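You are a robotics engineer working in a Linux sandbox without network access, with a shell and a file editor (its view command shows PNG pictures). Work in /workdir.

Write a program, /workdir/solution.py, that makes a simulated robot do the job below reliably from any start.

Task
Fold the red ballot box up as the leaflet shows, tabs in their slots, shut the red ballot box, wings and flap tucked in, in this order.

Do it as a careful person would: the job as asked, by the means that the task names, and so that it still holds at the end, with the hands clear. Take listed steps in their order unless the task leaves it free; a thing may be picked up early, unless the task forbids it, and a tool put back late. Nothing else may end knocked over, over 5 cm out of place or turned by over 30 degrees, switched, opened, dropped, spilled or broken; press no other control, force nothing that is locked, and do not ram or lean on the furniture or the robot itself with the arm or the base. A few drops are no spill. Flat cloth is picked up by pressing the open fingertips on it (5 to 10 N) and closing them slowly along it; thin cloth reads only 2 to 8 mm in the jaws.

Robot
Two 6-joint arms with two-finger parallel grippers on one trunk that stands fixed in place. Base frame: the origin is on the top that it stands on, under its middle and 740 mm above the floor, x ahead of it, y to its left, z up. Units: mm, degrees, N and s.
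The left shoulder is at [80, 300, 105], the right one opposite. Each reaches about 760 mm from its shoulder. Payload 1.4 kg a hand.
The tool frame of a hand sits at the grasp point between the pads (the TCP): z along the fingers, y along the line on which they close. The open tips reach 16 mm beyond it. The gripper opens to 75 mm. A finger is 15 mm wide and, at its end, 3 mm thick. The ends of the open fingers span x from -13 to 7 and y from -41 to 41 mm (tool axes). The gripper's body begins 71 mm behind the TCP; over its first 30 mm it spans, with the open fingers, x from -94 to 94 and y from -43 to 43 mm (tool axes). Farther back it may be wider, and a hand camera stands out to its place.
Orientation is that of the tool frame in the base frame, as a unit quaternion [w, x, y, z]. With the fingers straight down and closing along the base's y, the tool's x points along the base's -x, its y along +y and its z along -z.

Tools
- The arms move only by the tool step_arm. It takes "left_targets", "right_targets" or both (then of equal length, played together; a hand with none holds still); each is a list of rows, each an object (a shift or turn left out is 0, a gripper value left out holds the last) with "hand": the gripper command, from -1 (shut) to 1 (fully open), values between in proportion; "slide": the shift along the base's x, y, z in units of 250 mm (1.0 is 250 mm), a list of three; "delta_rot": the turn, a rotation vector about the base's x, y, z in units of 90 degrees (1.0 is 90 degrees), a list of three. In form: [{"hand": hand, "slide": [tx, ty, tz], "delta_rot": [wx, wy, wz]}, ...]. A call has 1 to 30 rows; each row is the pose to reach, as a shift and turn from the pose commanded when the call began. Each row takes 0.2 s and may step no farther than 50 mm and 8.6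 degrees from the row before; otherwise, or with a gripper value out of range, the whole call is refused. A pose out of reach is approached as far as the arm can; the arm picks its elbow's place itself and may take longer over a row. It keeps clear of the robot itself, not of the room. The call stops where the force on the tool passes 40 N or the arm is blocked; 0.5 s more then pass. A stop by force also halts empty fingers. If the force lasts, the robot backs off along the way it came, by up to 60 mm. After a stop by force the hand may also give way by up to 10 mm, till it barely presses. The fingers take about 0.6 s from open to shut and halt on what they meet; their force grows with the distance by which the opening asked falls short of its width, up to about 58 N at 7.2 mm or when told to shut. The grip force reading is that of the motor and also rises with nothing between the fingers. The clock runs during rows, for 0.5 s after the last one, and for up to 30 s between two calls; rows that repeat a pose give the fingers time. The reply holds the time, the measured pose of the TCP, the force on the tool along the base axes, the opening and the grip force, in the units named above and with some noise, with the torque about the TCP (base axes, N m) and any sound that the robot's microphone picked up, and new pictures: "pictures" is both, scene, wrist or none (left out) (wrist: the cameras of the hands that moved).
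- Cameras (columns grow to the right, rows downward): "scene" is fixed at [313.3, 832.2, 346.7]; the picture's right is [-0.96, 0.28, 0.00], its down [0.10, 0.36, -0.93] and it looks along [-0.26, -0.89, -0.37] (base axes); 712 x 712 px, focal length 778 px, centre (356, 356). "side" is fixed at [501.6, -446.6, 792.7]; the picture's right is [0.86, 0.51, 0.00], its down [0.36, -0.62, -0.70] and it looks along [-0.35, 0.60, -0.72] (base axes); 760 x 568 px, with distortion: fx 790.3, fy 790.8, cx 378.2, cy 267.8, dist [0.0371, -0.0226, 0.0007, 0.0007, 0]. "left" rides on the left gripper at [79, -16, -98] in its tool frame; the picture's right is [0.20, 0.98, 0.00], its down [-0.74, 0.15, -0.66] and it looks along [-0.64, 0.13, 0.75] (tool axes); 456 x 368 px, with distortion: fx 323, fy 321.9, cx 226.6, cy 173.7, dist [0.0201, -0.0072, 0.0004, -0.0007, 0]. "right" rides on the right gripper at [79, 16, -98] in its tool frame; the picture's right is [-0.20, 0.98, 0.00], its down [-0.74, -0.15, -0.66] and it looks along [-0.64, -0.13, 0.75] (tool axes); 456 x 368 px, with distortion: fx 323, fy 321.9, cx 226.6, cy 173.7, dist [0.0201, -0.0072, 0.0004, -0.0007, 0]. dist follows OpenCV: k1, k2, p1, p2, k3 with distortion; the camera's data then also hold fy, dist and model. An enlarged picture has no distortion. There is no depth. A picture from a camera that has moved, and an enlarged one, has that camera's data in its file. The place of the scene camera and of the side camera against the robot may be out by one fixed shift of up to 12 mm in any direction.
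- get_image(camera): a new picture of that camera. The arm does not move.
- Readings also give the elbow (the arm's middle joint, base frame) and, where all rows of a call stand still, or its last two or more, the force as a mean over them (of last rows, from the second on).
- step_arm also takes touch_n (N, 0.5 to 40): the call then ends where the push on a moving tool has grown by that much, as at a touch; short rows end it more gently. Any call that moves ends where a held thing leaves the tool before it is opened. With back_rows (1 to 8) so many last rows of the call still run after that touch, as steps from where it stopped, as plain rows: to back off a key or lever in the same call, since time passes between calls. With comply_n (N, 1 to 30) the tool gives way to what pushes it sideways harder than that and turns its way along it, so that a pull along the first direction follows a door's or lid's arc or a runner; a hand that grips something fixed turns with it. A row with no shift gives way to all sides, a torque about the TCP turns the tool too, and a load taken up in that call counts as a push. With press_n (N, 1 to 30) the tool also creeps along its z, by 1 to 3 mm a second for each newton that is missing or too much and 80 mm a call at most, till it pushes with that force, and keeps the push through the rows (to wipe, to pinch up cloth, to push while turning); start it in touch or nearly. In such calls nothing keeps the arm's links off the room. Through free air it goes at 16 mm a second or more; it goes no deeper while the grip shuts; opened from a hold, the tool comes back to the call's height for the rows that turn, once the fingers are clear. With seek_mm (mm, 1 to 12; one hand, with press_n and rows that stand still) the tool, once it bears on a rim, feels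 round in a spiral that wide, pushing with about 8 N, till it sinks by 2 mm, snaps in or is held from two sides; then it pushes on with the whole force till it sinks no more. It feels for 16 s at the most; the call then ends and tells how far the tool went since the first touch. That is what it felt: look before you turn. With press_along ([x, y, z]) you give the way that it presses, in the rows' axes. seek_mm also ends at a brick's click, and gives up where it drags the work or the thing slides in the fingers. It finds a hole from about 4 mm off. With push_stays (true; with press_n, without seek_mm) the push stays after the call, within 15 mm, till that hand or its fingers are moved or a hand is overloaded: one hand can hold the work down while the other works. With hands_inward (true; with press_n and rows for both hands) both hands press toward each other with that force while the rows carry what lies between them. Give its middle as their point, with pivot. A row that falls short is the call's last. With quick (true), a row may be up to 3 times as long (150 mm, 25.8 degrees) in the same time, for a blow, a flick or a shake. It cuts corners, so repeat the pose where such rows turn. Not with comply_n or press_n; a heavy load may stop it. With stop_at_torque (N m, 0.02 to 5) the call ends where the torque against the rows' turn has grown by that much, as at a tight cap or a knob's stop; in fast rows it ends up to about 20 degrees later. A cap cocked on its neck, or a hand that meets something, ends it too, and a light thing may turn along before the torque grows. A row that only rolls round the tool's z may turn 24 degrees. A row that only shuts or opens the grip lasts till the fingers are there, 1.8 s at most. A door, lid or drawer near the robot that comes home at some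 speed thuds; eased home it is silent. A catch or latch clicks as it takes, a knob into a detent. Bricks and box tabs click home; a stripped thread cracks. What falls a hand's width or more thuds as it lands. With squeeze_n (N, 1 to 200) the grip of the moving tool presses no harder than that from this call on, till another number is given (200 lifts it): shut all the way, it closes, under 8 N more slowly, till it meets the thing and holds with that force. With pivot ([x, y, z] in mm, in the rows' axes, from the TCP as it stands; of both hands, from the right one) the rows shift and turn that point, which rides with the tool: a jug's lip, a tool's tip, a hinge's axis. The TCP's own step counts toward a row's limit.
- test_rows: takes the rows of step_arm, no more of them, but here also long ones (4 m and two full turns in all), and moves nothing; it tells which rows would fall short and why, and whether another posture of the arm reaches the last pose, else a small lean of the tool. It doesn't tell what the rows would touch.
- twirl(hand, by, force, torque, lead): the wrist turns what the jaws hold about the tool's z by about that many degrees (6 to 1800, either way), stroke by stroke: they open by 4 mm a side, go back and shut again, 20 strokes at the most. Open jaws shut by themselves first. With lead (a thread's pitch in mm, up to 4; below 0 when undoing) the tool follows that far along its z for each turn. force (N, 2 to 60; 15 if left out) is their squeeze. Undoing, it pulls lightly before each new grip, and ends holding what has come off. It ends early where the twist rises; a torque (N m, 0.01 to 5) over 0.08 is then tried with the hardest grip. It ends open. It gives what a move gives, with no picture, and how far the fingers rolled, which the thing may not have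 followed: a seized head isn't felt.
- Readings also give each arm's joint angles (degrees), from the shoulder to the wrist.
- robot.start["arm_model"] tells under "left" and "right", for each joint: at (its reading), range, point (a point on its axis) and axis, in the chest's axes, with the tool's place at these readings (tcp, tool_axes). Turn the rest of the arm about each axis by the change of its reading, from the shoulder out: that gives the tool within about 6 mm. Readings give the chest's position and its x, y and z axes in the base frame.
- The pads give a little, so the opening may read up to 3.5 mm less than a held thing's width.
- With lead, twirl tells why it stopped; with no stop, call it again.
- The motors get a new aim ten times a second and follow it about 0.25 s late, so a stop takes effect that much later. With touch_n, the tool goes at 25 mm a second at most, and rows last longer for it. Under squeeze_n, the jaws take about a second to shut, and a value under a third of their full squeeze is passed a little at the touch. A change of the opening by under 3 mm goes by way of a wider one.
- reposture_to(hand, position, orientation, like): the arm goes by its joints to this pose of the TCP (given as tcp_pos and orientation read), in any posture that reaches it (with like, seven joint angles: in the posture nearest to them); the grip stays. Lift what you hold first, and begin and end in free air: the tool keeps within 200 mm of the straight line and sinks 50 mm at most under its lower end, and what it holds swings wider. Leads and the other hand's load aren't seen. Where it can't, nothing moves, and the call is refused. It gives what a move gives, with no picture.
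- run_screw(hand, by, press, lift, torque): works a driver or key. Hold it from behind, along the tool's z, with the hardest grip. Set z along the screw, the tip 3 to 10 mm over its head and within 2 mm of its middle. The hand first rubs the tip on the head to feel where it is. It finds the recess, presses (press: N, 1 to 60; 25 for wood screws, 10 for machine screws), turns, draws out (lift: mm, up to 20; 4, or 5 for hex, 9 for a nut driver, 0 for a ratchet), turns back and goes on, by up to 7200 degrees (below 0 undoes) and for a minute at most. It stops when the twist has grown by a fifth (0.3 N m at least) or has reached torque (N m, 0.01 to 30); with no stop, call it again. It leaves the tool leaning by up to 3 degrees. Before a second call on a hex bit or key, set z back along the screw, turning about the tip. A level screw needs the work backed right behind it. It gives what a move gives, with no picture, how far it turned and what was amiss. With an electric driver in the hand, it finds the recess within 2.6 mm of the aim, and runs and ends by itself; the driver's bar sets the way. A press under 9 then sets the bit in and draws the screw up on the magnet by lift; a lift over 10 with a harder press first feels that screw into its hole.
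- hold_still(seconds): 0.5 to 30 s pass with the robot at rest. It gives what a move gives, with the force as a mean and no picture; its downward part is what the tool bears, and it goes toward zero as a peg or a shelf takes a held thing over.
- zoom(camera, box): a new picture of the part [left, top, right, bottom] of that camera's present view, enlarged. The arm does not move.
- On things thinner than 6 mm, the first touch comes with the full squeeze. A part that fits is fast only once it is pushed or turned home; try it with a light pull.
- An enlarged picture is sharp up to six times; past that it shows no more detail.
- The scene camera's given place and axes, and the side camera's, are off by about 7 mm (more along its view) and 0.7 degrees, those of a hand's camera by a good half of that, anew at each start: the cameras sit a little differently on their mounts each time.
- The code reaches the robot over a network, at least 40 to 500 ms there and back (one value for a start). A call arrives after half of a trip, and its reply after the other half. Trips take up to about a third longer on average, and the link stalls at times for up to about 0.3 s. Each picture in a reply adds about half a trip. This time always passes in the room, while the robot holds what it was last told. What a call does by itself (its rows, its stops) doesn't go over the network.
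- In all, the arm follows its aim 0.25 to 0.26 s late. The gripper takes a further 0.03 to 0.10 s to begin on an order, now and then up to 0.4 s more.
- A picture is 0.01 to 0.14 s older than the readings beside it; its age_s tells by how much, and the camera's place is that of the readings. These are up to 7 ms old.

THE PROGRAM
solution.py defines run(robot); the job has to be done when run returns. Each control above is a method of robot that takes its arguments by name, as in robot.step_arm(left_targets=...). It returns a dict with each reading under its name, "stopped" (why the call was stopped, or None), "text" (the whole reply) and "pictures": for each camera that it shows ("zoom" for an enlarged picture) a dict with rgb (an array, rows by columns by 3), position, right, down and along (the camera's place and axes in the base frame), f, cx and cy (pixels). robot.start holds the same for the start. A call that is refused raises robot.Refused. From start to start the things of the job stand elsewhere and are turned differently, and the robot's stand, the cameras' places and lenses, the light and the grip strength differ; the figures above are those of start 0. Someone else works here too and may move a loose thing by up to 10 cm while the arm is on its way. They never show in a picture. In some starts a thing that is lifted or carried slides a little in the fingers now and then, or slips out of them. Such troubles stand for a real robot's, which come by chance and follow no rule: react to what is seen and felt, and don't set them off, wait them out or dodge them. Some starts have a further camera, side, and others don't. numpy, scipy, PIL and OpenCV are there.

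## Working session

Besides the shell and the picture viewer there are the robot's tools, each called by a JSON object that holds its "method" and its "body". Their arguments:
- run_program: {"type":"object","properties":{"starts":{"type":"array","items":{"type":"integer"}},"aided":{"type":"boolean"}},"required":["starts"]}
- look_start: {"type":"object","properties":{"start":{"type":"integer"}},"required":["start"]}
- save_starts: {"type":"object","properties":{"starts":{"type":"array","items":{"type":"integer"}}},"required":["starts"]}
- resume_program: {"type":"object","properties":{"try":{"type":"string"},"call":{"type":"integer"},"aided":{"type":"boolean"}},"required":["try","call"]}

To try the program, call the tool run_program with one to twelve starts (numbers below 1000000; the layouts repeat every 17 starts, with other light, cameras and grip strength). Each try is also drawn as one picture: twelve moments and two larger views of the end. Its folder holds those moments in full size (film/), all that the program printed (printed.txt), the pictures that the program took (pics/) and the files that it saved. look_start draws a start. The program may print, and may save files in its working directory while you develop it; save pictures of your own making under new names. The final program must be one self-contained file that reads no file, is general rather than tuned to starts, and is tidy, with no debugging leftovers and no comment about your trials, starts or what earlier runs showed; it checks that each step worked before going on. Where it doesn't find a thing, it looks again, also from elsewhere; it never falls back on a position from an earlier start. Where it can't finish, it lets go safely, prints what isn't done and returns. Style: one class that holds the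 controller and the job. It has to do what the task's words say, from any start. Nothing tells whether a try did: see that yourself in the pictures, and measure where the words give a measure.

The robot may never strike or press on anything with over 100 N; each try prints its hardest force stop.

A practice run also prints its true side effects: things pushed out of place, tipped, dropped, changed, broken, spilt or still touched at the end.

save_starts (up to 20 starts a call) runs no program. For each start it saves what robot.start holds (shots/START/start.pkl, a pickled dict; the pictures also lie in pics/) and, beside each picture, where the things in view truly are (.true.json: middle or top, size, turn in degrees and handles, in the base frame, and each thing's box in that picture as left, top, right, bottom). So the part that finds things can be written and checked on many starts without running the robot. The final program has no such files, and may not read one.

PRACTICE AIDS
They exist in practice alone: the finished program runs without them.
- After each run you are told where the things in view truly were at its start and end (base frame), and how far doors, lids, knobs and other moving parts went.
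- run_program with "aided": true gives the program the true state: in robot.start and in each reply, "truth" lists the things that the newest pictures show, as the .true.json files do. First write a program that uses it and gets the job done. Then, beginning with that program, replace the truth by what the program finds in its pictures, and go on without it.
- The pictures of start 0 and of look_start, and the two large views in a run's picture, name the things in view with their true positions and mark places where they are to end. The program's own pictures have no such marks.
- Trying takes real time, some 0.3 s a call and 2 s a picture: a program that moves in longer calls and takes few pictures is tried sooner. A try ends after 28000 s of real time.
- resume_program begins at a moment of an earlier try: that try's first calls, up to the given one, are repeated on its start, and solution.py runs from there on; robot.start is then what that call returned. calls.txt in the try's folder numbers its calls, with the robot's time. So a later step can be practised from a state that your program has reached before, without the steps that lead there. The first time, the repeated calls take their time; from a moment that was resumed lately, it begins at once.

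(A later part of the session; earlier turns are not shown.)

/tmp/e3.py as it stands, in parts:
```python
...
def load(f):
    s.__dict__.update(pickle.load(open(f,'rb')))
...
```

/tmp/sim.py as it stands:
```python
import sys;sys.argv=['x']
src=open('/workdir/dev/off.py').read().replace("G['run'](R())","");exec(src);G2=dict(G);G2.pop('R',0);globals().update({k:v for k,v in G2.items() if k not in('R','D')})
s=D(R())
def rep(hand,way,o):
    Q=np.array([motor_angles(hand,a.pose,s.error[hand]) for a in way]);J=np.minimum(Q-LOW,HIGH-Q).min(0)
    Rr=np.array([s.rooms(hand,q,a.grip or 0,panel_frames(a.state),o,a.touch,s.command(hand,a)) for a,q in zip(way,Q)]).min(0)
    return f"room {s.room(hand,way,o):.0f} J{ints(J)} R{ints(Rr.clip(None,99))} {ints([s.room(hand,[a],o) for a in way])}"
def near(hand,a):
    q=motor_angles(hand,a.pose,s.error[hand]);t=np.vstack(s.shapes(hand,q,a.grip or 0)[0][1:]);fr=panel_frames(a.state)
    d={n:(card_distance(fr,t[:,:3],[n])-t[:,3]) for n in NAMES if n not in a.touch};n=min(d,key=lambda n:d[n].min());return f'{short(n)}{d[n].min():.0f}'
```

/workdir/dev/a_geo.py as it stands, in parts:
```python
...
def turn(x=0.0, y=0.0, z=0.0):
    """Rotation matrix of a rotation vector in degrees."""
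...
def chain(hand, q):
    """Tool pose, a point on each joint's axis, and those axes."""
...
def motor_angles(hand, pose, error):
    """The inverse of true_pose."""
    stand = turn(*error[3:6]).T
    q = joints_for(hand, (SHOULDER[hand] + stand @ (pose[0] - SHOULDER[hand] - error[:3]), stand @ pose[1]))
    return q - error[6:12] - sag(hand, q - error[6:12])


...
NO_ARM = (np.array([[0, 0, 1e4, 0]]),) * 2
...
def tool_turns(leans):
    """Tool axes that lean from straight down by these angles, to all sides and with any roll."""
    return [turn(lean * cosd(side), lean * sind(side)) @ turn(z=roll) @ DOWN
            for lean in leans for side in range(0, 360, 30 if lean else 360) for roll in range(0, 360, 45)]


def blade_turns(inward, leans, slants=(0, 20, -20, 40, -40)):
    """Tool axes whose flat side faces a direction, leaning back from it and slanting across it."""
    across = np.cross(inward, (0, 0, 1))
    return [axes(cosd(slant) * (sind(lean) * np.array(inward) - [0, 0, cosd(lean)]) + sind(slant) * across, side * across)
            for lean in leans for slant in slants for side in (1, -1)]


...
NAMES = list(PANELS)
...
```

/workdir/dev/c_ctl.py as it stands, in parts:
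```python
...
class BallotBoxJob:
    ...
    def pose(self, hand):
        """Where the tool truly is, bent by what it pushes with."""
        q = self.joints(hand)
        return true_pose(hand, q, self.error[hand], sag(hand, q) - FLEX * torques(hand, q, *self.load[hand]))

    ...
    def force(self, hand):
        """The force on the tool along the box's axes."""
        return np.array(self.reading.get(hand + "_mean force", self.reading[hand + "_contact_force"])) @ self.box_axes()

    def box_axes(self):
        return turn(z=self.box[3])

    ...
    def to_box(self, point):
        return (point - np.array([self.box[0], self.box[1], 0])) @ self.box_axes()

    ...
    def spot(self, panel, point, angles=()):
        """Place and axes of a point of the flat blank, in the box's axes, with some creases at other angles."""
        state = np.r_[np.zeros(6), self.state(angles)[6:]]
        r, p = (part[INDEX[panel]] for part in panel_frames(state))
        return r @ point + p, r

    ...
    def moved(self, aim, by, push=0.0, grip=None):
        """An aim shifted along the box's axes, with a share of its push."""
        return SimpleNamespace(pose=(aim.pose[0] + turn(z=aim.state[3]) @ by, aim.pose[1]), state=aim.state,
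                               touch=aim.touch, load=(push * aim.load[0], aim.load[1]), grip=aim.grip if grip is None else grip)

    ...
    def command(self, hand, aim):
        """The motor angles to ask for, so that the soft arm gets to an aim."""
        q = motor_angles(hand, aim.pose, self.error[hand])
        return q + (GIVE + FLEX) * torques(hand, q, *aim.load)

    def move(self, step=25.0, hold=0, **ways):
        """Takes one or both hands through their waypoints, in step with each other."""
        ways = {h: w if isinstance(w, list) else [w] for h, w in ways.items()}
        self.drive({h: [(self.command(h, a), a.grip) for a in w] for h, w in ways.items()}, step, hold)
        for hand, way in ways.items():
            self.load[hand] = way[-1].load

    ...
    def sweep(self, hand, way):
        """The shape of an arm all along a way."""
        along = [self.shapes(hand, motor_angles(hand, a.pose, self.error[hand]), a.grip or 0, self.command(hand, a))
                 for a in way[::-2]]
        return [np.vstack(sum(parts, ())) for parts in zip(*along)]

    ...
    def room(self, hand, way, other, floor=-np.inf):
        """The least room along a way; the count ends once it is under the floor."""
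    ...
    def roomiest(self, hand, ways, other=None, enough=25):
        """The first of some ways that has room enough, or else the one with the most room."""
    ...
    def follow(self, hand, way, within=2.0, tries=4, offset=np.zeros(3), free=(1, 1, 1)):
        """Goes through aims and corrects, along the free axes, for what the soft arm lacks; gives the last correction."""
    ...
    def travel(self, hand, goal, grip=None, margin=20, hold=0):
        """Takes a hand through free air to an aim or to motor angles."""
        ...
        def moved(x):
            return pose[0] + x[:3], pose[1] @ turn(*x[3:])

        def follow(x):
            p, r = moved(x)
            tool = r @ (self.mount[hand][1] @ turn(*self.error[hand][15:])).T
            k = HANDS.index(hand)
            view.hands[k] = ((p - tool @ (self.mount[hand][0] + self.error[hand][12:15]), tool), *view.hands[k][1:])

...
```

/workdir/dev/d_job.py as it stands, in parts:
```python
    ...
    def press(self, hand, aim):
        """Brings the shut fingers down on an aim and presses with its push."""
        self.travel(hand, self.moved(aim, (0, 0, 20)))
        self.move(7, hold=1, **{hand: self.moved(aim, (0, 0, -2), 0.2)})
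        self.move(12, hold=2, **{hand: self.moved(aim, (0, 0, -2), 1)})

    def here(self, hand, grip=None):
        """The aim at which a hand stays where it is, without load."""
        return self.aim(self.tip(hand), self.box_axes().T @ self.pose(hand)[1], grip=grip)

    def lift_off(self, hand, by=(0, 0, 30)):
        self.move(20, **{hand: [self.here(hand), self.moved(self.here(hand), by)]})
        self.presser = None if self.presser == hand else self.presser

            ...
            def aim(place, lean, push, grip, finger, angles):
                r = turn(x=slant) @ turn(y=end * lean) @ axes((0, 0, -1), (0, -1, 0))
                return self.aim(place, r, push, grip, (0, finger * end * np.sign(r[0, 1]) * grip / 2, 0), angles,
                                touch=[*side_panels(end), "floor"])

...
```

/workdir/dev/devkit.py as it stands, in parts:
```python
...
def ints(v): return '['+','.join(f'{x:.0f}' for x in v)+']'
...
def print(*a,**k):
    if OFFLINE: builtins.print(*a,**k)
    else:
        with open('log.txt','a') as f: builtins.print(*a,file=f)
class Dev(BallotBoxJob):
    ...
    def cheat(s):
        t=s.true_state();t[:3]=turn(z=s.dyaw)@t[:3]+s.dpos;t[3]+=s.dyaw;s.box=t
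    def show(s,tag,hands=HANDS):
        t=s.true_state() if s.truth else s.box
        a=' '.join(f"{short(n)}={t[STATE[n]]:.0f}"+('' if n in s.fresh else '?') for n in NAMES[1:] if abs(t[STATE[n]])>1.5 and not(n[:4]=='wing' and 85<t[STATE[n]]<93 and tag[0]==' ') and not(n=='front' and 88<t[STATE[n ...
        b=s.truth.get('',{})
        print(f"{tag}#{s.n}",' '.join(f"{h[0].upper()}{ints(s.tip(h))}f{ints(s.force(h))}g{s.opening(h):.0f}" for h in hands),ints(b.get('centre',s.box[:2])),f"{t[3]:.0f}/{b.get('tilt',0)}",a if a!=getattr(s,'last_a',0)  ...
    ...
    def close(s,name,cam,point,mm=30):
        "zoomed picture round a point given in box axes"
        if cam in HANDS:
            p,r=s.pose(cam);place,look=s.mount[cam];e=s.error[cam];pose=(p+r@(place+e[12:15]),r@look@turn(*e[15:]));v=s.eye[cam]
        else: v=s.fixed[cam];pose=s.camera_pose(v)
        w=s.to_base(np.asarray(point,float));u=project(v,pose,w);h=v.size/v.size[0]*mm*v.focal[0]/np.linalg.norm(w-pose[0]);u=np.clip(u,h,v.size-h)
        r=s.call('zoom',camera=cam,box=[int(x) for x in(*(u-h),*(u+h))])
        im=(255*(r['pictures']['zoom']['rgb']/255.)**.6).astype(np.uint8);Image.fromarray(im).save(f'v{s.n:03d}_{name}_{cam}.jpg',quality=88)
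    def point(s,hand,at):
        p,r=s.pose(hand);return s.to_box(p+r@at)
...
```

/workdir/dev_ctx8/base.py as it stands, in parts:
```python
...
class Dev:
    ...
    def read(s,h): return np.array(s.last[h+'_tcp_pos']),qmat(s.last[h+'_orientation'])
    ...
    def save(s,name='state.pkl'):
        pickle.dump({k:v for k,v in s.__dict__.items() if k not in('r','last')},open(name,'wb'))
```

{"method": "resume_program", "body": {"try": "064_start21", "call": 104, "aided": true}}

```text
start 21: the program ran to its end; ended at 1096 s after 292 calls; force stops 4, the hardest at 40 N; side effects: none; picture: runs/068_start21/film.png
truly, at the start (base frame, mm): red ballot box middle [127.0, 11.0, 2.0], turned -83.0 degrees; red ballot box left lid wing middle [287.0, 142.0, 2.0], turned to 0.0 degrees (shut 90.0, open 0.0); red ballot box left back ear middle [198.0, 141.0, 2.0], turned to 0.0 degrees (shut 90.0, open 0.0); loudspeaker middle [463.0, -500.0, 76.0], turned -90.0 degrees; red ballot box left inner wall middle [103.0, 209.0, 2.0], turned to 0.0 degrees (shut 90.0, open 0.0); red ballot box right lid wing middle [314.0, -77.0, 2.0], turned to 0.0 degrees (shut 90.0, open 0.0); red ballot box left wall top middle [107.0, 175.0, 2.0], turned to 0.0 degrees (shut 90.0, open 0.0); ballot box leaflet middle [511.0, 115.0, 133.0], turned -77.0 degrees; red ballot box left outer wall middle [111.0, 140.0, 2.0], turned to -0.0 degrees (shut 90.0, open 0.0); red ballot box right back ear middle [227.0, -97.0, 2.0], turned to -0.0 degrees (shut 90.0, open 0.0); red ballot box lid middle [301.0, 32.0, 2.0], turned to -0.0 degrees (shut 90.0, open 0.0); red ballot box tuck flap middle [382.0, 42.0, 2.0], turned to -0.0 degrees (shut 90.0, open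 0.0); red ballot box right inner wall middle [151.0, -186.0, 2.0], turned to 0.0 degrees (shut 90.0, open 0.0); red ballot box right wall top middle [147.0, -152.0, 2.0], turned to 0.0 degrees (shut 90.0, open 0.0); red ballot box back wall middle [214.0, 22.0, 2.0], turned to -0.0 degrees (shut 90.0, open 0.0); red ballot box right outer wall middle [143.0, -118.0, 2.0], turned to -0.0 degrees (shut 90.0, open 0.0)
truly, at the end (base frame, mm): red ballot box middle [204.0, -47.0, 2.0], turned -13.0 degrees; red ballot box front wall middle [184.0, -132.0, 2.0], turned to 0.0 degrees (shut 90.0, open 0.0); red ballot box left front ear middle [67.0, -104.0, 2.0], turned to 0.4 degrees (shut 90.0, open 0.0); red ballot box right front ear middle [301.0, -159.0, 2.0], turned to 0.3 degrees (shut 90.0, open 0.0); red ballot box left lid wing middle [137.0, 148.0, 2.0], turned to 0.3 degrees (shut 90.0, open 0.0); red ballot box lid middle [244.0, 123.0, 2.0], turned to -0.1 degrees (shut 90.0, open 0.0); red ballot box left outer wall middle [77.0, -17.0, 2.0], turned to 0.6 degrees (shut 90.0, open 0.0); red ballot box left back ear middle [107.0, 65.0, 2.0], turned to 0.5 degrees (shut 90.0, open 0.0); red ballot box right outer wall middle [330.0, -77.0, 2.0], turned to 0.3 degrees (shut 90.0, open 0.0); red ballot box back wall middle [224.0, 39.0, 2.0], turned to 0.1 degrees (shut 90.0, open 0.0); red ballot box tuck flap middle [263.0, 203.0, 2.0], turned to 0.2 degrees (shut 90.0, open 0.0); red ballot box left wall top middle [43.0, -9.0, 2.0], turned to -0.1 degrees (shut 90.0, open 0.0); red ballot box right wall top middle [364.0, -85.0, 2.0], turned to -0.1 degrees (shut 90.0, open 0.0); red ballot box left inner wall middle [10.0, -1.0, 2.0], turned to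 -0.1 degrees (shut 90.0, open 0.0); red ballot box right back ear middle [341.0, 10.0, 2.0], turned to 0.7 degrees (shut 90.0, open 0.0); red ballot box right inner wall middle [398.0, -93.0, 2.0], turned to -0.1 degrees (shut 90.0, open 0.0)
truly, parts that move: red ballot box left lid wing turns from 90 (shut) to 0 (open) degrees: 0 at the start, 0 to 0.3 on the way, 0.3 at the end; red ballot box left back ear turns from 90 (shut) to 0 (open) degrees: 0 at the start, 0 to 0.5 on the way, 0.5 at the end; red ballot box left inner wall turns from 90 (shut) to 0 (open) degrees: 0 at the start, -0.1 to 0 on the way, -0.1 at the end; red ballot box right lid wing turns from 90 (shut) to 0 (open) degrees: 0 at the start, 0 to 0.4 on the way, 0.3 at the end; red ballot box left wall top turns from 90 (shut) to 0 (open) degrees: 0 at the start, -0.3 to 0 on the way, -0.1 at the end; red ballot box left outer wall turns from 90 (shut) to 0 (open) degrees: -0 at the start, -0 to 0.8 on the way, 0.6 at the end; red ballot box right back ear turns from 90 (shut) to 0 (open) degrees: -0 at the start, -0 to 0.7 on the way, 0.7 at the end; red ballot box lid turns from 90 (shut) to 0 (open) degrees: -0 at the start, -0.2 to 0.1 on the way, -0.1 at the end
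UNFINISHED the front wall is not raised n 396 t 1093.9 real 1128
```

```bash
cd /workdir && grep -v '^ lack' runs/068*/log.txt | cut -c1-170
```

```text
STEP the front wall is not raised ['front'] t 214.5 real 0
STEP the front wall's edge could not be lifted ['front'] t 214.5 real 0
look#122  [196,-70,2] -13/0 
 see x1 ag0.90 least0.56 23s 
STEP the front wall's edge could not be lifted ['front'] t 269.0 real 70
look#138  [197,-65,2] -15/0 
 see x1 ag0.91 least0.56 23s 
STEP the front wall's edge could not be lifted ['front'] t 324.0 real 138
TEXT 146 ['stopped in row 19 (left hand): the force on the tool passed its limit at 40 N (the readings are from after the stop); the commanded pose is now the measured on
Trouble: stopped in row 19 (left hand): the force on the tool passed its limit at 40 N (the readings are from after the stop); the commanded pose is now the measured one.
LIMIT 148 left [46,44,59,88,68,32]
look#160  [199,-57,2] -15/0 
 see x1 ag0.90 least0.56 21s 
STEP the front wall's edge could not be lifted ['front'] t 386.4 real 216
TEXT 170 ['stopped in row 22 (left hand): the force on the tool passed its limit at 40 N (the readings are from after the stop); the commanded pose is now the measured on
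Trouble: stopped in row 22 (left hand): the force on the tool passed its limit at 40 N (the readings are from after the stop); the commanded pose is now the measured one.
look#184  [200,-54,2] -14/0 
 see x1 ag0.90 least0.56 22s ERR P-3
Trouble: the front wall's edge could not be lifted.
look#192  [200,-54,2] -14/0 
 see x1 ag0.89 least0.53 19s ERR P-4
STEP the front wall is not raised ['front'] t 481.3 real 324
STEP the blank could not be turned () t 481.3 real 324
look#210  [200,-69,2] -11/0 
 see x1 ag0.90 least0.56 13s ERR P-4
STEP the front wall's edge could not be lifted ['front'] t 522.0 real 381
look#227  [200,-65,2] -12/0 
 see x1 ag0.90 least0.56 21s ERR P-4
STEP the front wall's edge could not be lifted ['front'] t 575.6 real 444
look#244  [200,-62,2] -13/0 
 see x1 ag0.90 least0.56 24s ERR P-5
STEP the front wall's edge could not be lifted ['front'] t 633.3 real 518
look#262  [201,-57,2] -14/0 
 see x1 ag0.90 least0.56 24s ERR P-4
STEP the front wall's edge could not be lifted ['front'] t 694.9 real 599
TEXT 272 ['stopped in row 19 (left hand): the force on the tool passed its limit at 40 N (the readings are from after the stop); the commanded pose is now the measured on
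Trouble: stopped in row 19 (left hand): the force on the tool passed its limit at 40 N (the readings are from after the stop); the commanded pose is now the measured one.
look#286  [203,-50,2] -13/0 
 see x1 ag0.89 least0.56 22s ERR P-4
Trouble: the front wall's edge could not be lifted.
look#294  [203,-50,2] -13/0 
 see x1 ag0.89 least0.56 20s ERR P-5
STEP the front wall is not raised ['front'] t 788.8 real 709
STEP the blank could not be turned () t 788.8 real 709
look#312  [201,-69,2] -10/0 
 see x1 ag0.90 least0.56 15s ERR P-5
STEP the front wall's edge could not be lifted ['front'] t 829.9 real 769
look#329  [201,-66,2] -11/0 
 see x1 ag0.90 least0.56 25s ERR P-5
STEP the front wall's edge could not be lifted ['front'] t 882.7 real 843
look#346  [201,-60,2] -13/0 
 see x1 ag0.90 least0.56 25s ERR P-5
STEP the front wall's edge could not be lifted ['front'] t 942.2 real 922
look#363  [202,-53,2] -14/0 
 see x1 ag0.90 least0.56 24s ERR P-5
STEP the front wall's edge could not be lifted ['front'] t 1000.0 real 1007
TEXT 374 ['stopped in row 20 (left hand): the force on the tool passed its limit at 40 N (the readings are from after the stop); the commanded pose is now the measured on
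Trouble: stopped in row 20 (left hand): the force on the tool passed its limit at 40 N (the readings are from after the stop); the commanded pose is now the measured one.
look#388  [204,-47,2] -14/0 
 see x1 ag0.90 least0.56 23s ERR P-5
Trouble: the front wall's edge could not be lifted.
look#396  [204,-47,2] -14/0 
 see x1 ag0.89 least0.56 21s ERR P-5
UNFINISHED the front wall is not raised
```

```bash
cd /workdir && cat > /tmp/e12.py <<'E'
exec(open('/tmp/sim.py').read())
hand='right'
def ways(lean,radial,grip):
    for x in (45,):
      for r in blade_turns((0,1,0),(lean,),(0,6,-6)):
        way=[]
        for angle,up in ((0,-3),(3,1),(10,3),(18,3.3),(26,3.3),(36,3.3)):
            place,frame=s.spot('front',(x,-119.3,-1.5),{'front':angle})
            way.append(s.aim(place,r,frame@(0,radial,up),grip,(0,-np.sign(r[1,1])*grip/2,0),{'front':angle},touch=['front']))
        yield way
for lean,grip in ((15,40),(15,24),(25,20)):
    way=s.roomiest(hand,ways(lean,10,grip),NO_ARM,12);print(lean,ints(s.to_box(way[0].pose[0])),rep(hand,way,NO_ARM))
    print([ (ints(s.to_box(chain(hand,s.command(hand,a))[0][0])-s.to_box(chain(hand,motor_angles(hand,a.pose,s.error[hand]))[0][0]))) for a in way])
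    o=s.sweep(hand,way[-3:])
    for p in product((45,),(-20,0,25)):
        ws=([s.aim((*p,3+6*abs(r[2,0])),r,(0,-3,-19),0,touch=['floor'])] for r in tool_turns((0,20,35)))
        m=-50
        for w in ws:
            k=s.room('left',w,o,m)
            if k>m: m,b=k,w
        print('  ',p,round(m),ints(100*s.box_axes().T@b[0].pose[1][:,2]))
E
python3 /tmp/e12.py
```

```text
15 [45,-100,5] room 31 J[152,81,40,30,77,88] R[81,74,99,37,31,99] [31,33,35,35,35,34]
['[21,54,14]', '[19,56,19]', '[18,58,21]', '[19,58,20]', '[20,57,17]', '[20,55,14]']
   (45, -20) 37 [29,-50,-82]
   (45, 0) 42 [29,-50,-82]
   (45, 25) 38 [29,-50,-82]
15 [45,-108,3] room 34 J[153,81,39,30,76,90] R[74,69,99,37,34,99] [35,35,35,35,35,34]
['[21,52,14]', '[18,55,19]', '[18,57,21]', '[19,57,19]', '[19,56,17]', '[20,53,13]']
   (45, -20) 40 [-0,-57,-82]
   (45, 0) 42 [-0,-57,-82]
   (45, 25) 40 [-0,-34,-94]
25 [45,-110,4] room 32 J[158,77,34,35,66,96] R[52,59,99,37,32,99] [35,35,35,34,33,32]
['[15,39,16]', '[13,44,23]', '[13,46,25]', '[14,45,23]', '[14,43,20]', '[15,40,16]']
   (45, -20) 40 [-0,-57,-82]
   (45, 0) 42 [29,-50,-82]
   (45, 25) 41 [17,-30,-94]
```

```bash
cd /workdir && cat > dev/exp.py <<'E'
def run(robot):
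    s=Dev(robot);hand='right'
    try:
        def ways(crease,stages,radial,grip=26):
            for r in blade_turns((0,1,0),(15,),(0,6,-6)):
                way=[]
                for angle,up in stages:
                    place,frame=s.spot('front',(45,-119.3,-1.5),{'front':angle})
                    if crease=='back':
                        frame=turn(x=-angle);place=frame@(45,-175.8,-1.5)+(0,56.5,1.5)
                    way.append(s.aim(place,r,frame@(0,radial,up),grip,(0,-np.sign(r[1,1])*grip/2,0),touch=NAMES))
                yield way
        for crease,py,radial,stages in (('front',-15,10,((0,-1),(3,1),(10,3),(16,3.3),(22,3.3),(29,3.3),(37,3.3))),('back',110,6,((0,-1),(2,1),(6,1.5),(12,1.6),(20,1.6),(29,1.6),(38,1.6)))):
            print('VAR',crease)
            way=s.roomiest(hand,ways(crease,stages,radial),NO_ARM,12)
            ws=([s.aim((45,py,3+6*abs(r[2,0])),r,(0,-3,-19),0,touch=NAMES)] for r in tool_turns((20,35,0)))
            s.press('left',s.roomiest('left',ws,s.sweep(hand,way[-3:]),38)[0]);s.show('pin')
            s.travel(hand,s.moved(way[0],(0,-10,20)))
            offset=s.follow(hand,s.moved(way[0],(0,-10,4)),1.5,3)
            s.move(6,hold=1,**{hand:s.moved(way[0],offset+(0,-9,-3))});s.show('down',[hand])
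            s.move(5,hold=2,**{hand:s.moved(way[0],offset*(1,0,1)+(0,0,-1),1)});s.show('push')
            offset=offset*(1,0,0)
            for k,a in enumerate(way[1:]):
                s.move(3,**{hand:s.moved(a,offset,1)});s.show('lift')
                if k in(2,3): s.close('lift',hand,s.point(hand,a.load[1]),20)
                if abs(s.force(hand)[1])<2: break
            s.move(12,**{hand:[s.here(hand),s.moved(way[-1],(0,-55,0))]});s.show('off')
            if s.truth['front']['now']>4: break
            s.lift_off('left',(0,0,40));s.cheat()
    except Exception: print(traceback.format_exc()[-300:])
E
./mk 064_start21 104
```

```text
/workdir/runs/064_start21/ck_104.pkl call 104
```

{"method": "resume_program", "body": {"try": "064_start21", "call": 104, "aided": true}}

```text
start 21: the program ran to its end; ended at 287 s after 34 calls; force stops 0; side effects: none; picture: runs/069_start21/film.png
truly, at the start (base frame, mm): red ballot box middle [127.0, 11.0, 2.0], turned -83.0 degrees; red ballot box left lid wing middle [287.0, 142.0, 2.0], turned to 0.0 degrees (shut 90.0, open 0.0); red ballot box left back ear middle [198.0, 141.0, 2.0], turned to 0.0 degrees (shut 90.0, open 0.0); loudspeaker middle [463.0, -500.0, 76.0], turned -90.0 degrees; red ballot box left inner wall middle [103.0, 209.0, 2.0], turned to 0.0 degrees (shut 90.0, open 0.0); red ballot box right lid wing middle [314.0, -77.0, 2.0], turned to 0.0 degrees (shut 90.0, open 0.0); red ballot box left wall top middle [107.0, 175.0, 2.0], turned to 0.0 degrees (shut 90.0, open 0.0); ballot box leaflet middle [511.0, 115.0, 133.0], turned -77.0 degrees; red ballot box left outer wall middle [111.0, 140.0, 2.0], turned to -0.0 degrees (shut 90.0, open 0.0); red ballot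 box right back ear middle [227.0, -97.0, 2.0], turned to -0.0 degrees (shut 90.0, open 0.0); red ballot box lid middle [301.0, 32.0, 2.0], turned to -0.0 degrees (shut 90.0, open 0.0); red ballot box tuck flap middle [382.0, 42.0, 2.0], turned to -0.0 degrees (shut 90.0, open 0.0); red ballot box right inner wall middle [151.0, -186.0, 2.0], turned to 0.0 degrees (shut 90.0, open 0.0); red ballot box right wall top middle [147.0, -152.0, 2.0], turned to 0.0 degrees (shut 90.0, open 0.0); red ballot box back wall middle [214.0, 22.0, 2.0], turned to -0.0 degrees (shut 90.0, open 0.0); red ballot box right outer wall middle [143.0, -118.0, 2.0], turned to -0.0 degrees (shut 90.0, open 0.0)
truly, at the end (base frame, mm): red ballot box middle [196.0, -73.0, 2.0], turned -12.0 degrees; red ballot box back wall middle [216.0, 13.0, 2.0], turned to -0.0 degrees (shut 90.0, open 0.0); red ballot box right back ear middle [332.0, -14.0, 2.0], turned to 0.3 degrees (shut 90.0, open 0.0); red ballot box lid middle [234.0, 98.0, 2.0], turned to 0.4 degrees (shut 90.0, open 0.0); red ballot box right lid wing middle [342.0, 74.0, 2.0], turned to 0.4 degrees (shut 90.0, open 0.0); red ballot box front wall middle [177.0, -158.0, 2.0], turned to 0.2 degrees (shut 90.0, open 0.0); red ballot box right front ear middle [295.0, -183.0, 2.0], turned to 0.2 degrees (shut 90.0, open 0.0); red ballot box right outer wall middle [323.0, -101.0, 2.0], turned to 0.1 degrees (shut 90.0, open 0.0); red ballot box tuck flap middle [252.0, 178.0, 2.0], turned to 0.2 degrees (shut 90.0, open 0.0); red ballot box right wall top middle [357.0, -108.0, 2.0], turned to 0.6 degrees (shut 90.0, open 0.0); red ballot box left back ear middle [98.0, 38.0, 2.0], turned to 0.2 degrees (shut 90.0, open 0.0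); red ballot box left lid wing middle [127.0, 122.0, 2.0], turned to 0.1 degrees (shut 90.0, open 0.0); red ballot box right inner wall middle [391.0, -116.0, 2.0], turned to -0.0 degrees (shut 90.0, open 0.0); red ballot box left front ear middle [61.0, -131.0, 2.0], turned to 0.4 degrees (shut 90.0, open 0.0); red ballot box left outer wall middle [70.0, -45.0, 2.0], turned to 0.0 degrees (shut 90.0, open 0.0); red ballot box left wall top middle [36.0, -37.0, 2.0], turned to -0.0 degrees (shut 90.0, open 0.0)
truly, parts that move: red ballot box left lid wing turns from 90 (shut) to 0 (open) degrees: 0 at the start, 0 to 0.1 on the way, 0.1 at the end; red ballot box left back ear turns from 90 (shut) to 0 (open) degrees: 0 at the start, 0 to 0.2 on the way, 0.2 at the end; red ballot box left inner wall turns from 90 (shut) to 0 (open) degrees: 0 at the start, 0 to 0 on the way, 0 at the end; red ballot box right lid wing turns from 90 (shut) to 0 (open) degrees: 0 at the start, 0 to 0.4 on the way, 0.4 at the end; red ballot box left wall top turns from 90 (shut) to 0 (open) degrees: 0 at the start, 0 to 0 on the way, -0 at the end; red ballot box left outer wall turns from 90 (shut) to 0 (open) degrees: -0 at the start, -0 to 0.1 on the way, 0 at the end; red ballot box right back ear turns from 90 (shut) to 0 (open) degrees: -0 at the start, -0 to 0.3 on the way, 0.3 at the end; red ballot box lid turns from 90 (shut) to 0 (open) degrees: -0 at the start, -0 to 0.4 on the way, 0.4 at the end
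```

```bash
cd /workdir && cut -c1-170 runs/069*/log.txt; ls runs/069*/*.jpg
```

```text
VAR front
pin#107 L[41,-16,10]f[-0,3,21]g0 R[4,-91,168]f[0,-0,-0]g75 [197,-73,2] -12/0 
 lack[0,0,-2]off[0,0,0]#109 R[45,-117,9]f[0,0,1]g26 [197,-73,2] -12/0 
 lack[-0,0,-0]off[0,0,-2]#110 R[45,-117,8]f[1,-0,0]g26 [197,-73,2] -12/0 
down#111 R[46,-116,6]f[0,-2,7]g26 [197,-73,2] -12/0 
push#112 L[41,-16,10]f[-1,4,23]g0 R[44,-116,5]f[1,-16,8]g28 [197,-73,2] -12/0 
lift#113 L[41,-16,10]f[-1,4,23]g0 R[44,-116,5]f[1,-15,2]g27 [197,-73,2] -12/0 
lift#114 L[41,-16,10]f[-1,5,23]g0 R[44,-116,8]f[1,-13,-2]g28 [197,-73,2] -12/0 F=3
lift#115 L[41,-16,10]f[-1,5,22]g0 R[43,-116,14]f[1,-13,-0]g28 [197,-73,2] -12/0 F=8
lift#117 L[41,-16,10]f[-0,4,21]g0 R[55,-72,36]f[2,-0,0]g26 [197,-73,2] -12/0 
off#119 L[41,-16,10]f[0,4,22]g0 R[46,-146,41]f[-1,0,-0]g26 [197,-73,2] -12/0 
VAR back
pin#123 L[46,105,9]f[-1,1,22]g0 R[45,-146,41]f[-0,0,0]g26 [197,-73,2] -12/0 
 lack[-0,-4,-3]off[0,0,0]#125 R[45,-113,10]f[-0,1,1]g26 [197,-73,2] -12/0 
 lack[-0,-2,-0]off[-0,-3,-2]#126 R[45,-115,8]f[0,0,0]g26 [197,-73,2] -12/0 
 lack[1,0,1]off[-0,-5,-3]#127 R[44,-117,6]f[0,1,0]g26 [197,-73,2] -12/0 
 lack[1,1,1]off[0,-4,-2]#128 R[44,-118,6]f[1,-0,0]g26 [197,-73,2] -12/0 
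down#129 R[44,-118,6]f[0,-0,6]g26 [197,-73,2] -12/0 
push#130 L[46,105,9]f[-0,1,22]g0 R[45,-113,5]f[1,-11,9]g27 [197,-73,2] -12/0 
lift#131 L[46,105,9]f[0,2,23]g0 R[44,-113,7]f[-1,-8,-2]g27 [197,-73,2] -12/1 
lift#132 L[46,105,9]f[0,2,22]g0 R[44,-113,18]f[2,-8,-1]g27 [197,-73,5] -13/4 B=4
lift#133 L[46,105,9]f[-1,2,22]g0 R[44,-111,35]f[-1,-6,-0]g27 [197,-72,10] -12/9 F=3 B=8
lift#135 L[46,105,9]f[0,1,22]g0 R[56,-72,69]f[-1,-1,-1]g26 [197,-73,2] -13/0 
off#137 L[46,105,9]f[0,2,22]g0 R[44,-123,108]f[0,1,0]g26 [197,-73,2] -13/0 
runs/069_start21/v116_lift_right.jpg
runs/069_start21/v118_lift_right.jpg
runs/069_start21/v134_lift_right.jpg
runs/069_start21/v136_lift_right.jpg
```

```bash
cd /workdir && python3 -c "
from PIL import Image
import glob
f=sorted(glob.glob('runs/069*/v*.jpg'));im=Image.new('RGB',(900,800))
for k,n in enumerate(f): im.paste(Image.open(n).resize((450,380)),((k%2)*450,(k//2)*400))
im.save('pics/m.png')"; grep -n -i 'thud\|heard' runs/069*/log.txt; sed -n '110,137p' runs/069*/calls.txt | tr '\n' ';'
```

```text
110 239.8 s step_arm;111 241.2 s step_arm;112 245.1 s step_arm;113 246.5 s step_arm;114 248.1 s step_arm;115 249.2 s step_arm;116 249.5 s zoom;117 250.8 s step_arm;118 251.1 s zoom;119 254.1 s step_arm;120 256.6 s step_arm;121 258.8 s step_arm;122 260.8 s step_arm;123 263.0 s step_arm;124 264.2 s step_arm;125 265.4 s step_arm;126 266.6 s step_arm;127 267.8 s step_arm;128 268.9 s step_arm;129 270.3 s step_arm;130 273.5 s step_arm;131 275.1 s step_arm;132 276.8 s step_arm;133 278.8 s step_arm;134 279.1 s zoom;135 281.6 s step_arm;136 281.8 s zoom;137 284.4 s step_arm;
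```

View /workdir/pics/m.png

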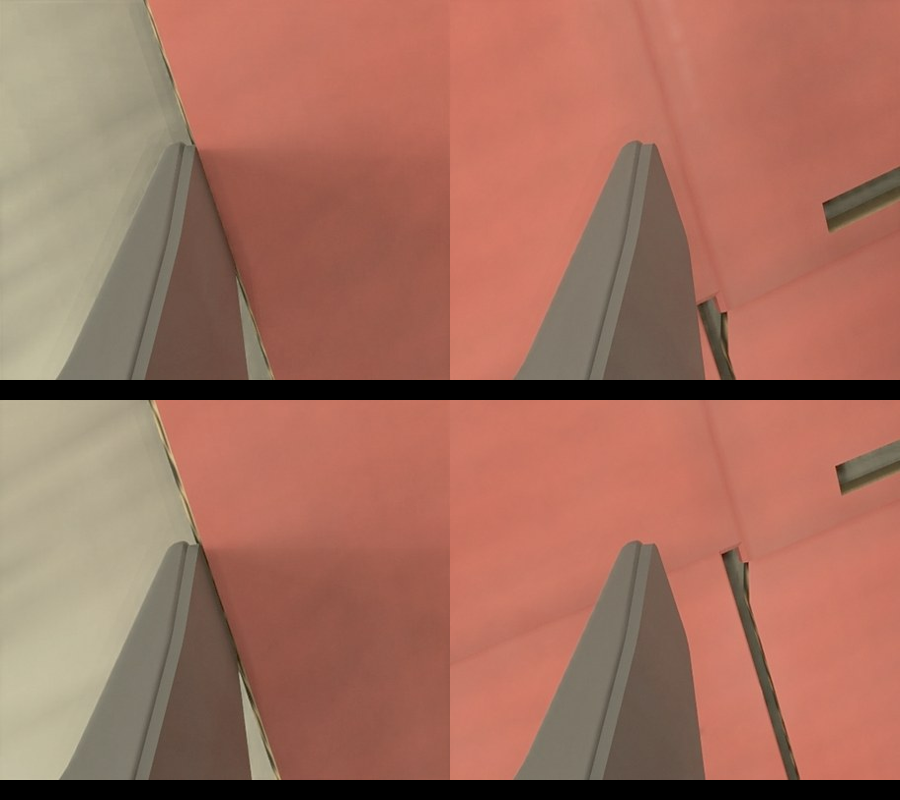

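```bash
cd /workdir && cat > dev/exp.py <<'E'
def run(robot):
    s=Dev(robot);hand='right'
    try:
        def ways(stages,radial,lean,grip=26):
            for r in blade_turns((0,1,0),(lean,),(0,6,-6)):
                way=[]
                for angle,up in stages:
                    place,frame=s.spot('front',(45,-119.3,-1.5),{'front':angle})
                    way.append(s.aim(place,r,frame@(0,radial,up),grip,(0,-np.sign(r[1,1])*grip/2,0),touch=NAMES))
                yield way
        pinned=False
        for radial,lean,stages in ((8,12,((0,-1),(14,3),(29,3.3),(44,3.3))),(8,6,((0,-1),(22,3),(46,3.3))),(11,12,((0,-1),(22,3),(46,3.3))),(6,20,((0,-1),(22,3),(46,3.3)))):
            print('VAR',radial,lean,len(stages))
            way=s.roomiest(hand,ways(stages,radial,lean),NO_ARM,12)
            ws=([s.aim((45,-10,3+6*abs(r[2,0])),r,(0,-3,-19),0,touch=NAMES)] for r in tool_turns((35,)))
            if not pinned: s.press('left',s.roomiest('left',ws,s.sweep(hand,way[-3:]),38)[0]);s.show('pin');pinned=True
            s.travel(hand,s.moved(way[0],(0,-10,20)))
            offset=s.follow(hand,s.moved(way[0],(0,-10,4)),1.5,3)
            s.move(6,hold=1,**{hand:s.moved(way[0],offset+(0,-9,-3))});s.show('down',[hand])
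            s.move(5,hold=2,**{hand:s.moved(way[0],offset*(1,0,1)+(0,0,-1),1)});s.show('push')
            offset=offset*(1,0,0)
            s.move(45,**{hand:[s.moved(a,offset,1) for a in way[1:]]});s.show('lift')
            s.move(25,**{hand:[s.moved(way[-1],(0,-10,0)),s.moved(way[-1],(0,-55,0))]});s.show('off')
            if s.truth['front']['now']>4: break
            s.cheat()
    except Exception: print(traceback.format_exc()[-300:])
E
./mk 064_start21 104
```

```text
/workdir/runs/064_start21/ck_104.pkl call 104
```

{"method": "resume_program", "body": {"try": "064_start21", "call": 104, "aided": true}}

```text
start 21: the program ran to its end; ended at 259 s after 17 calls; force stops 0; side effects: ballot box is still touched; picture: runs/070_start21/film.png
truly, at the start (base frame, mm): red ballot box middle [127.0, 11.0, 2.0], turned -83.0 degrees; red ballot box left lid wing middle [287.0, 142.0, 2.0], turned to 0.0 degrees (shut 90.0, open 0.0); red ballot box left back ear middle [198.0, 141.0, 2.0], turned to 0.0 degrees (shut 90.0, open 0.0); loudspeaker middle [463.0, -500.0, 76.0], turned -90.0 degrees; red ballot box left inner wall middle [103.0, 209.0, 2.0], turned to 0.0 degrees (shut 90.0, open 0.0); red ballot box right lid wing middle [314.0, -77.0, 2.0], turned to 0.0 degrees (shut 90.0, open 0.0); red ballot box left wall top middle [107.0, 175.0, 2.0], turned to 0.0 degrees (shut 90.0, open 0.0); ballot box leaflet middle [511.0, 115.0, 133.0], turned -77.0 degrees; red ballot box left outer wall middle [111.0, 140.0, 2.0], turned to -0.0 degrees (shut 90.0, open 0.0); red ballot box right back ear middle [227.0, -97.0, 2.0], turned to -0.0 degrees (shut 90.0, open 0.0); red ballot box lid middle [301.0, 32.0, 2.0], turned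 to -0.0 degrees (shut 90.0, open 0.0); red ballot box tuck flap middle [382.0, 42.0, 2.0], turned to -0.0 degrees (shut 90.0, open 0.0); red ballot box right inner wall middle [151.0, -186.0, 2.0], turned to 0.0 degrees (shut 90.0, open 0.0); red ballot box right wall top middle [147.0, -152.0, 2.0], turned to 0.0 degrees (shut 90.0, open 0.0); red ballot box back wall middle [214.0, 22.0, 2.0], turned to -0.0 degrees (shut 90.0, open 0.0); red ballot box right outer wall middle [143.0, -118.0, 2.0], turned to -0.0 degrees (shut 90.0, open 0.0)
truly, at the end (base frame, mm): red ballot box middle [197.0, -73.0, 2.0], turned -12.0 degrees; red ballot box front wall middle [178.0, -158.0, 4.0], turned to 5.0 degrees (shut 90.0, open 0.0); red ballot box right outer wall middle [324.0, -100.0, 2.0], turned to 0.0 degrees (shut 90.0, open 0.0); red ballot box back wall middle [216.0, 13.0, 2.0], turned to 0.0 degrees (shut 90.0, open 0.0); red ballot box right front ear middle [296.0, -183.0, 4.0], turned to 0.3 degrees (shut 90.0, open 0.0); red ballot box right back ear middle [333.0, -14.0, 2.0], turned to 0.3 degrees (shut 90.0, open 0.0); red ballot box right wall top middle [358.0, -108.0, 2.0], turned to 0.6 degrees (shut 90.0, open 0.0); red ballot box right inner wall middle [391.0, -115.0, 2.0], turned to -0.0 degrees (shut 90.0, open 0.0); red ballot box left outer wall middle [70.0, -45.0, 2.0], turned to 0.0 degrees (shut 90.0, open 0.0); red ballot box lid middle [234.0, 98.0, 2.0], turned to 0.0 degrees (shut 90.0, open 0.0); red ballot box left front ear middle [61.0, -132.0, 4.0], turned to 0.5 degrees (shut 90.0, open 0.0); red ballot box left back ear middle [98.0, 38.0, 2.0], turned to 0.2 degrees (shut 90.0, open 0.0); red ballot box right lid wing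 middle [342.0, 75.0, 2.0], turned to 0.4 degrees (shut 90.0, open 0.0); red ballot box left wall top middle [36.0, -37.0, 2.0], turned to -0.0 degrees (shut 90.0, open 0.0); red ballot box left lid wing middle [127.0, 122.0, 2.0], turned to 0.1 degrees (shut 90.0, open 0.0); red ballot box left inner wall middle [2.0, -30.0, 2.0], turned to 0.0 degrees (shut 90.0, open 0.0)
truly, parts that move: red ballot box left lid wing turns from 90 (shut) to 0 (open) degrees: 0 at the start, 0 to 0.1 on the way, 0.1 at the end; red ballot box left back ear turns from 90 (shut) to 0 (open) degrees: 0 at the start, 0 to 0.2 on the way, 0.2 at the end; red ballot box left inner wall turns from 90 (shut) to 0 (open) degrees: 0 at the start, 0 to 0 on the way, 0 at the end; red ballot box right lid wing turns from 90 (shut) to 0 (open) degrees: 0 at the start, 0 to 0.4 on the way, 0.4 at the end; red ballot box left wall top turns from 90 (shut) to 0 (open) degrees: 0 at the start, 0 to 0 on the way, -0 at the end; red ballot box left outer wall turns from 90 (shut) to 0 (open) degrees: -0 at the start, -0 to 0.1 on the way, 0 at the end; red ballot box right back ear turns from 90 (shut) to 0 (open) degrees: -0 at the start, -0 to 0.3 on the way, 0.3 at the end; red ballot box lid turns from 90 (shut) to 0 (open) degrees: -0 at the start, -0 to -0 on the way, 0 at the end
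```

```bash
cd /workdir && grep -v '^ lack' runs/070*/log.txt | cut -c1-170;  sed -n '110,160p' runs/070*/calls.txt | tr '\n' ';'
```

```text
VAR 8 12 4
pin#107 L[41,-11,10]f[-1,3,21]g0 R[4,-91,168]f[0,-0,-0]g75 [197,-73,2] -12/0 
down#111 R[46,-115,5]f[0,-1,6]g26 [197,-73,2] -12/0 
push#112 L[41,-11,10]f[-1,4,22]g0 R[43,-114,4]f[0,-13,8]g27 [197,-73,2] -12/0 
lift#113 L[41,-11,10]f[-2,2,22]g0 R[60,-60,52]f[1,-0,0]g26 [197,-73,2] -12/0 
off#114 L[41,-12,10]f[-1,4,21]g0 R[49,-145,45]f[-1,0,-0]g26 [197,-73,2] -12/0 
VAR 8 6 3
down#118 R[45,-116,3]f[0,-1,4]g26 [197,-73,2] -12/0 
push#119 L[41,-11,10]f[-1,4,22]g0 R[42,-113,3]f[1,-11,6]g27 [197,-73,2] -12/0 
lift#120 L[41,-11,10]f[-1,3,22]g0 R[61,-52,52]f[0,-0,-0]g26 [197,-73,2] -12/0 F=5
off#121 L[41,-11,10]f[-0,6,22]g0 R[48,-141,46]f[0,1,1]g26 [197,-73,2] -12/0 
110 239.4 s step_arm;111 240.7 s step_arm;112 244.3 s step_arm;113 245.7 s step_arm;114 247.4 s step_arm;115 248.7 s step_arm;116 249.9 s step_arm;117 251.0 s step_arm;118 252.4 s step_arm;119 256.2 s step_arm;120 257.6 s step_arm;121 259.3 s step_arm;
```

```bash
cd /workdir && cat > dev/exp.py <<'E'
def run(robot):
    s=Dev(robot);hand='right'
    try:
        def ways(stages,radial,lean,roll,grip=30):
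            for r in blade_turns((0,1,0),(lean,),(0,6,-6)):
                way=[]
                for angle,up in stages:
                    place,frame=s.spot('front',(45,-119.3,-1.5),{'front':angle})
                    way.append(s.aim(place,turn(x=-roll*angle)@r,frame@(0,radial,up),grip,(0,-np.sign(r[1,1])*grip/2,0),touch=NAMES))
                yield way
        pinned=False
        for radial,lean,roll,step,stages in ((10,8,.8,5,((0,-1),(8,2),(16,3.3),(24,3.3),(32,3.3))),(11,8,.6,45,((0,-1),(22,3),(42,3.3))),(11,7,0,45,((0,-1),(42,3.3)))):
            print('VAR',radial,lean,roll,len(stages))
            way=s.roomiest(hand,ways(stages,radial,lean,roll),NO_ARM,12)
            ws=([s.aim((45,12,3+6*abs(r[2,0])),r,(0,-3,-19),0,touch=NAMES)] for r in tool_turns((35,45)))
            if not pinned: s.press('left',s.roomiest('left',ws,s.sweep(hand,way[-3:]),38)[0]);s.show('pin');pinned=True
            s.travel(hand,s.moved(way[0],(0,-10,20)))
            offset=s.follow(hand,s.moved(way[0],(0,-10,4)),1.5,3)
            s.move(6,hold=1,**{hand:s.moved(way[0],offset+(0,-9,-3))});s.show('down',[hand])
            s.move(8,hold=1,**{hand:s.moved(way[0],offset*(1,0,1)+(0,0,-1),1)});s.show('push')
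            offset=offset*(1,0,0)
            if step<20:
                for a in way[1:]:
                    s.move(10,**{hand:s.moved(a,offset,1)});s.show('lift',[hand])
                    if abs(s.force(hand)[1])<2: break
            else: s.move(45,**{hand:[s.moved(a,offset,1) for a in way[1:]]});s.show('lift')
            s.move(25,**{hand:[s.moved(way[-1],(0,-10,0)),s.moved(way[-1],(0,-55,0))]});s.show('off')
            if s.truth['front']['now']>4: break
            s.cheat()
    except Exception: print(traceback.format_exc()[-300:])
E
./mk 064_start21 104
```

```text
/workdir/runs/064_start21/ck_104.pkl call 104
```

{"method": "resume_program", "body": {"try": "064_start21", "call": 104, "aided": true}}

```text
start 21: the program ran to its end; ended at 264 s after 20 calls; force stops 0; side effects: ballot box is still touched; picture: runs/071_start21/film.png
truly, at the start (base frame, mm): red ballot box middle [127.0, 11.0, 2.0], turned -83.0 degrees; red ballot box left lid wing middle [287.0, 142.0, 2.0], turned to 0.0 degrees (shut 90.0, open 0.0); red ballot box left back ear middle [198.0, 141.0, 2.0], turned to 0.0 degrees (shut 90.0, open 0.0); loudspeaker middle [463.0, -500.0, 76.0], turned -90.0 degrees; red ballot box left inner wall middle [103.0, 209.0, 2.0], turned to 0.0 degrees (shut 90.0, open 0.0); red ballot box right lid wing middle [314.0, -77.0, 2.0], turned to 0.0 degrees (shut 90.0, open 0.0); red ballot box left wall top middle [107.0, 175.0, 2.0], turned to 0.0 degrees (shut 90.0, open 0.0); ballot box leaflet middle [511.0, 115.0, 133.0], turned -77.0 degrees; red ballot box left outer wall middle [111.0, 140.0, 2.0], turned to -0.0 degrees (shut 90.0, open 0.0); red ballot box right back ear middle [227.0, -97.0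, 2.0], turned to -0.0 degrees (shut 90.0, open 0.0); red ballot box lid middle [301.0, 32.0, 2.0], turned to -0.0 degrees (shut 90.0, open 0.0); red ballot box tuck flap middle [382.0, 42.0, 2.0], turned to -0.0 degrees (shut 90.0, open 0.0); red ballot box right inner wall middle [151.0, -186.0, 2.0], turned to 0.0 degrees (shut 90.0, open 0.0); red ballot box right wall top middle [147.0, -152.0, 2.0], turned to 0.0 degrees (shut 90.0, open 0.0); red ballot box back wall middle [214.0, 22.0, 2.0], turned to -0.0 degrees (shut 90.0, open 0.0); red ballot box right outer wall middle [143.0, -118.0, 2.0], turned to -0.0 degrees (shut 90.0, open 0.0)
truly, at the end (base frame, mm): red ballot box middle [198.0, -76.0, 2.0], turned -12.0 degrees; red ballot box back wall middle [217.0, 10.0, 2.0], turned to 0.0 degrees (shut 90.0, open 0.0); red ballot box front wall middle [180.0, -160.0, 11.0], turned to 18.4 degrees (shut 90.0, open 0.0); red ballot box right outer wall middle [325.0, -104.0, 2.0], turned to 0.0 degrees (shut 90.0, open 0.0); red ballot box right front ear middle [297.0, -185.0, 11.0], turned to 0.3 degrees (shut 90.0, open 0.0); red ballot box right back ear middle [334.0, -17.0, 2.0], turned to 0.3 degrees (shut 90.0, open 0.0); red ballot box right wall top middle [359.0, -112.0, 2.0], turned to 0.6 degrees (shut 90.0, open 0.0); red ballot box lid middle [236.0, 95.0, 2.0], turned to -0.0 degrees (shut 90.0, open 0.0); red ballot box right inner wall middle [393.0, -119.0, 2.0], turned to -0.0 degrees (shut 90.0, open 0.0); red ballot box right lid wing middle [344.0, 71.0, 2.0], turned to 0.4 degrees (shut 90.0, open 0.0); red ballot box left back ear middle [100.0, 34.0, 2.0], turned to 0.2 degrees (shut 90.0, open 0.0); red ballot box left outer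 wall middle [71.0, -48.0, 2.0], turned to 0.0 degrees (shut 90.0, open 0.0); red ballot box left front ear middle [63.0, -134.0, 11.0], turned to 0.5 degrees (shut 90.0, open 0.0); red ballot box left wall top middle [37.0, -41.0, 2.0], turned to -0.0 degrees (shut 90.0, open 0.0); red ballot box left lid wing middle [128.0, 118.0, 2.0], turned to 0.1 degrees (shut 90.0, open 0.0); red ballot box tuck flap middle [254.0, 175.0, 2.0], turned to 0.3 degrees (shut 90.0, open 0.0)
truly, parts that move: red ballot box left lid wing turns from 90 (shut) to 0 (open) degrees: 0 at the start, 0 to 0.1 on the way, 0.1 at the end; red ballot box left back ear turns from 90 (shut) to 0 (open) degrees: 0 at the start, 0 to 0.2 on the way, 0.2 at the end; red ballot box left inner wall turns from 90 (shut) to 0 (open) degrees: 0 at the start, 0 to 0 on the way, 0 at the end; red ballot box right lid wing turns from 90 (shut) to 0 (open) degrees: 0 at the start, 0 to 0.4 on the way, 0.4 at the end; red ballot box left wall top turns from 90 (shut) to 0 (open) degrees: 0 at the start, 0 to 0 on the way, -0 at the end; red ballot box left outer wall turns from 90 (shut) to 0 (open) degrees: -0 at the start, -0 to 0.1 on the way, 0 at the end; red ballot box right back ear turns from 90 (shut) to 0 (open) degrees: -0 at the start, -0 to 0.3 on the way, 0.3 at the end; red ballot box lid turns from 90 (shut) to 0 (open) degrees: -0 at the start, -0 to -0 on the way, -0 at the end
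```

```bash
cd /workdir && grep -v '^ lack' runs/071*/log.txt | cut -c1-170;  sed -n '110,160p' runs/071*/calls.txt | tr '\n' ';'
```

```text
VAR 10 8 0.8 5
pin#107 L[41,9,9]f[-0,3,20]g0 R[4,-91,168]f[0,-0,-0]g75 [198,-77,2] -13/0 
down#111 R[46,-113,4]f[-1,-0,5]g30 [198,-77,2] -13/0 
push#112 L[42,9,9]f[-1,4,21]g0 R[41,-116,3]f[1,-14,7]g31 [198,-77,2] -13/0 
lift#113 R[40,-116,7]f[-0,-15,-0]g31 [198,-77,2] -13/0 F=5
lift#114 R[40,-115,14]f[-1,-13,-2]g31 [198,-76,2] -13/0 F=13
lift#115 R[40,-112,20]f[-0,-13,-1]g31 [198,-76,2] -13/0 F=20
lift#116 R[65,-39,25]f[-1,-2,0]g30 [198,-76,2] -12/0 F=3
off#117 L[42,9,9]f[-0,5,22]g0 R[44,-149,29]f[1,0,0]g30 [198,-76,2] -12/0 
VAR 11 8 0.6 3
down#121 R[46,-114,4]f[1,-1,6]g30 [198,-76,2] -13/0 F=2
push#122 L[40,13,9]f[-1,4,21]g0 R[42,-113,3]f[2,-16,6]g32 [198,-76,2] -13/0 F=3
lift#123 L[40,13,9]f[-0,4,20]g0 R[40,-97,40]f[-1,-13,5]g31 [198,-76,2] -12/0 F=44
off#124 L[40,13,9]f[-0,6,21]g0 R[46,-142,37]f[-0,0,0]g30 [198,-76,2] -12/0 F=18
110 239.2 s step_arm;111 240.6 s step_arm;112 243.6 s step_arm;113 244.8 s step_arm;114 245.7 s step_arm;115 246.7 s step_arm;116 247.7 s step_arm;117 249.6 s step_arm;118 253.4 s step_arm;119 254.5 s step_arm;120 255.7 s step_arm;121 257.1 s step_arm;122 260.3 s step_arm;123 261.8 s step_arm;124 263.9 s step_arm;
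```

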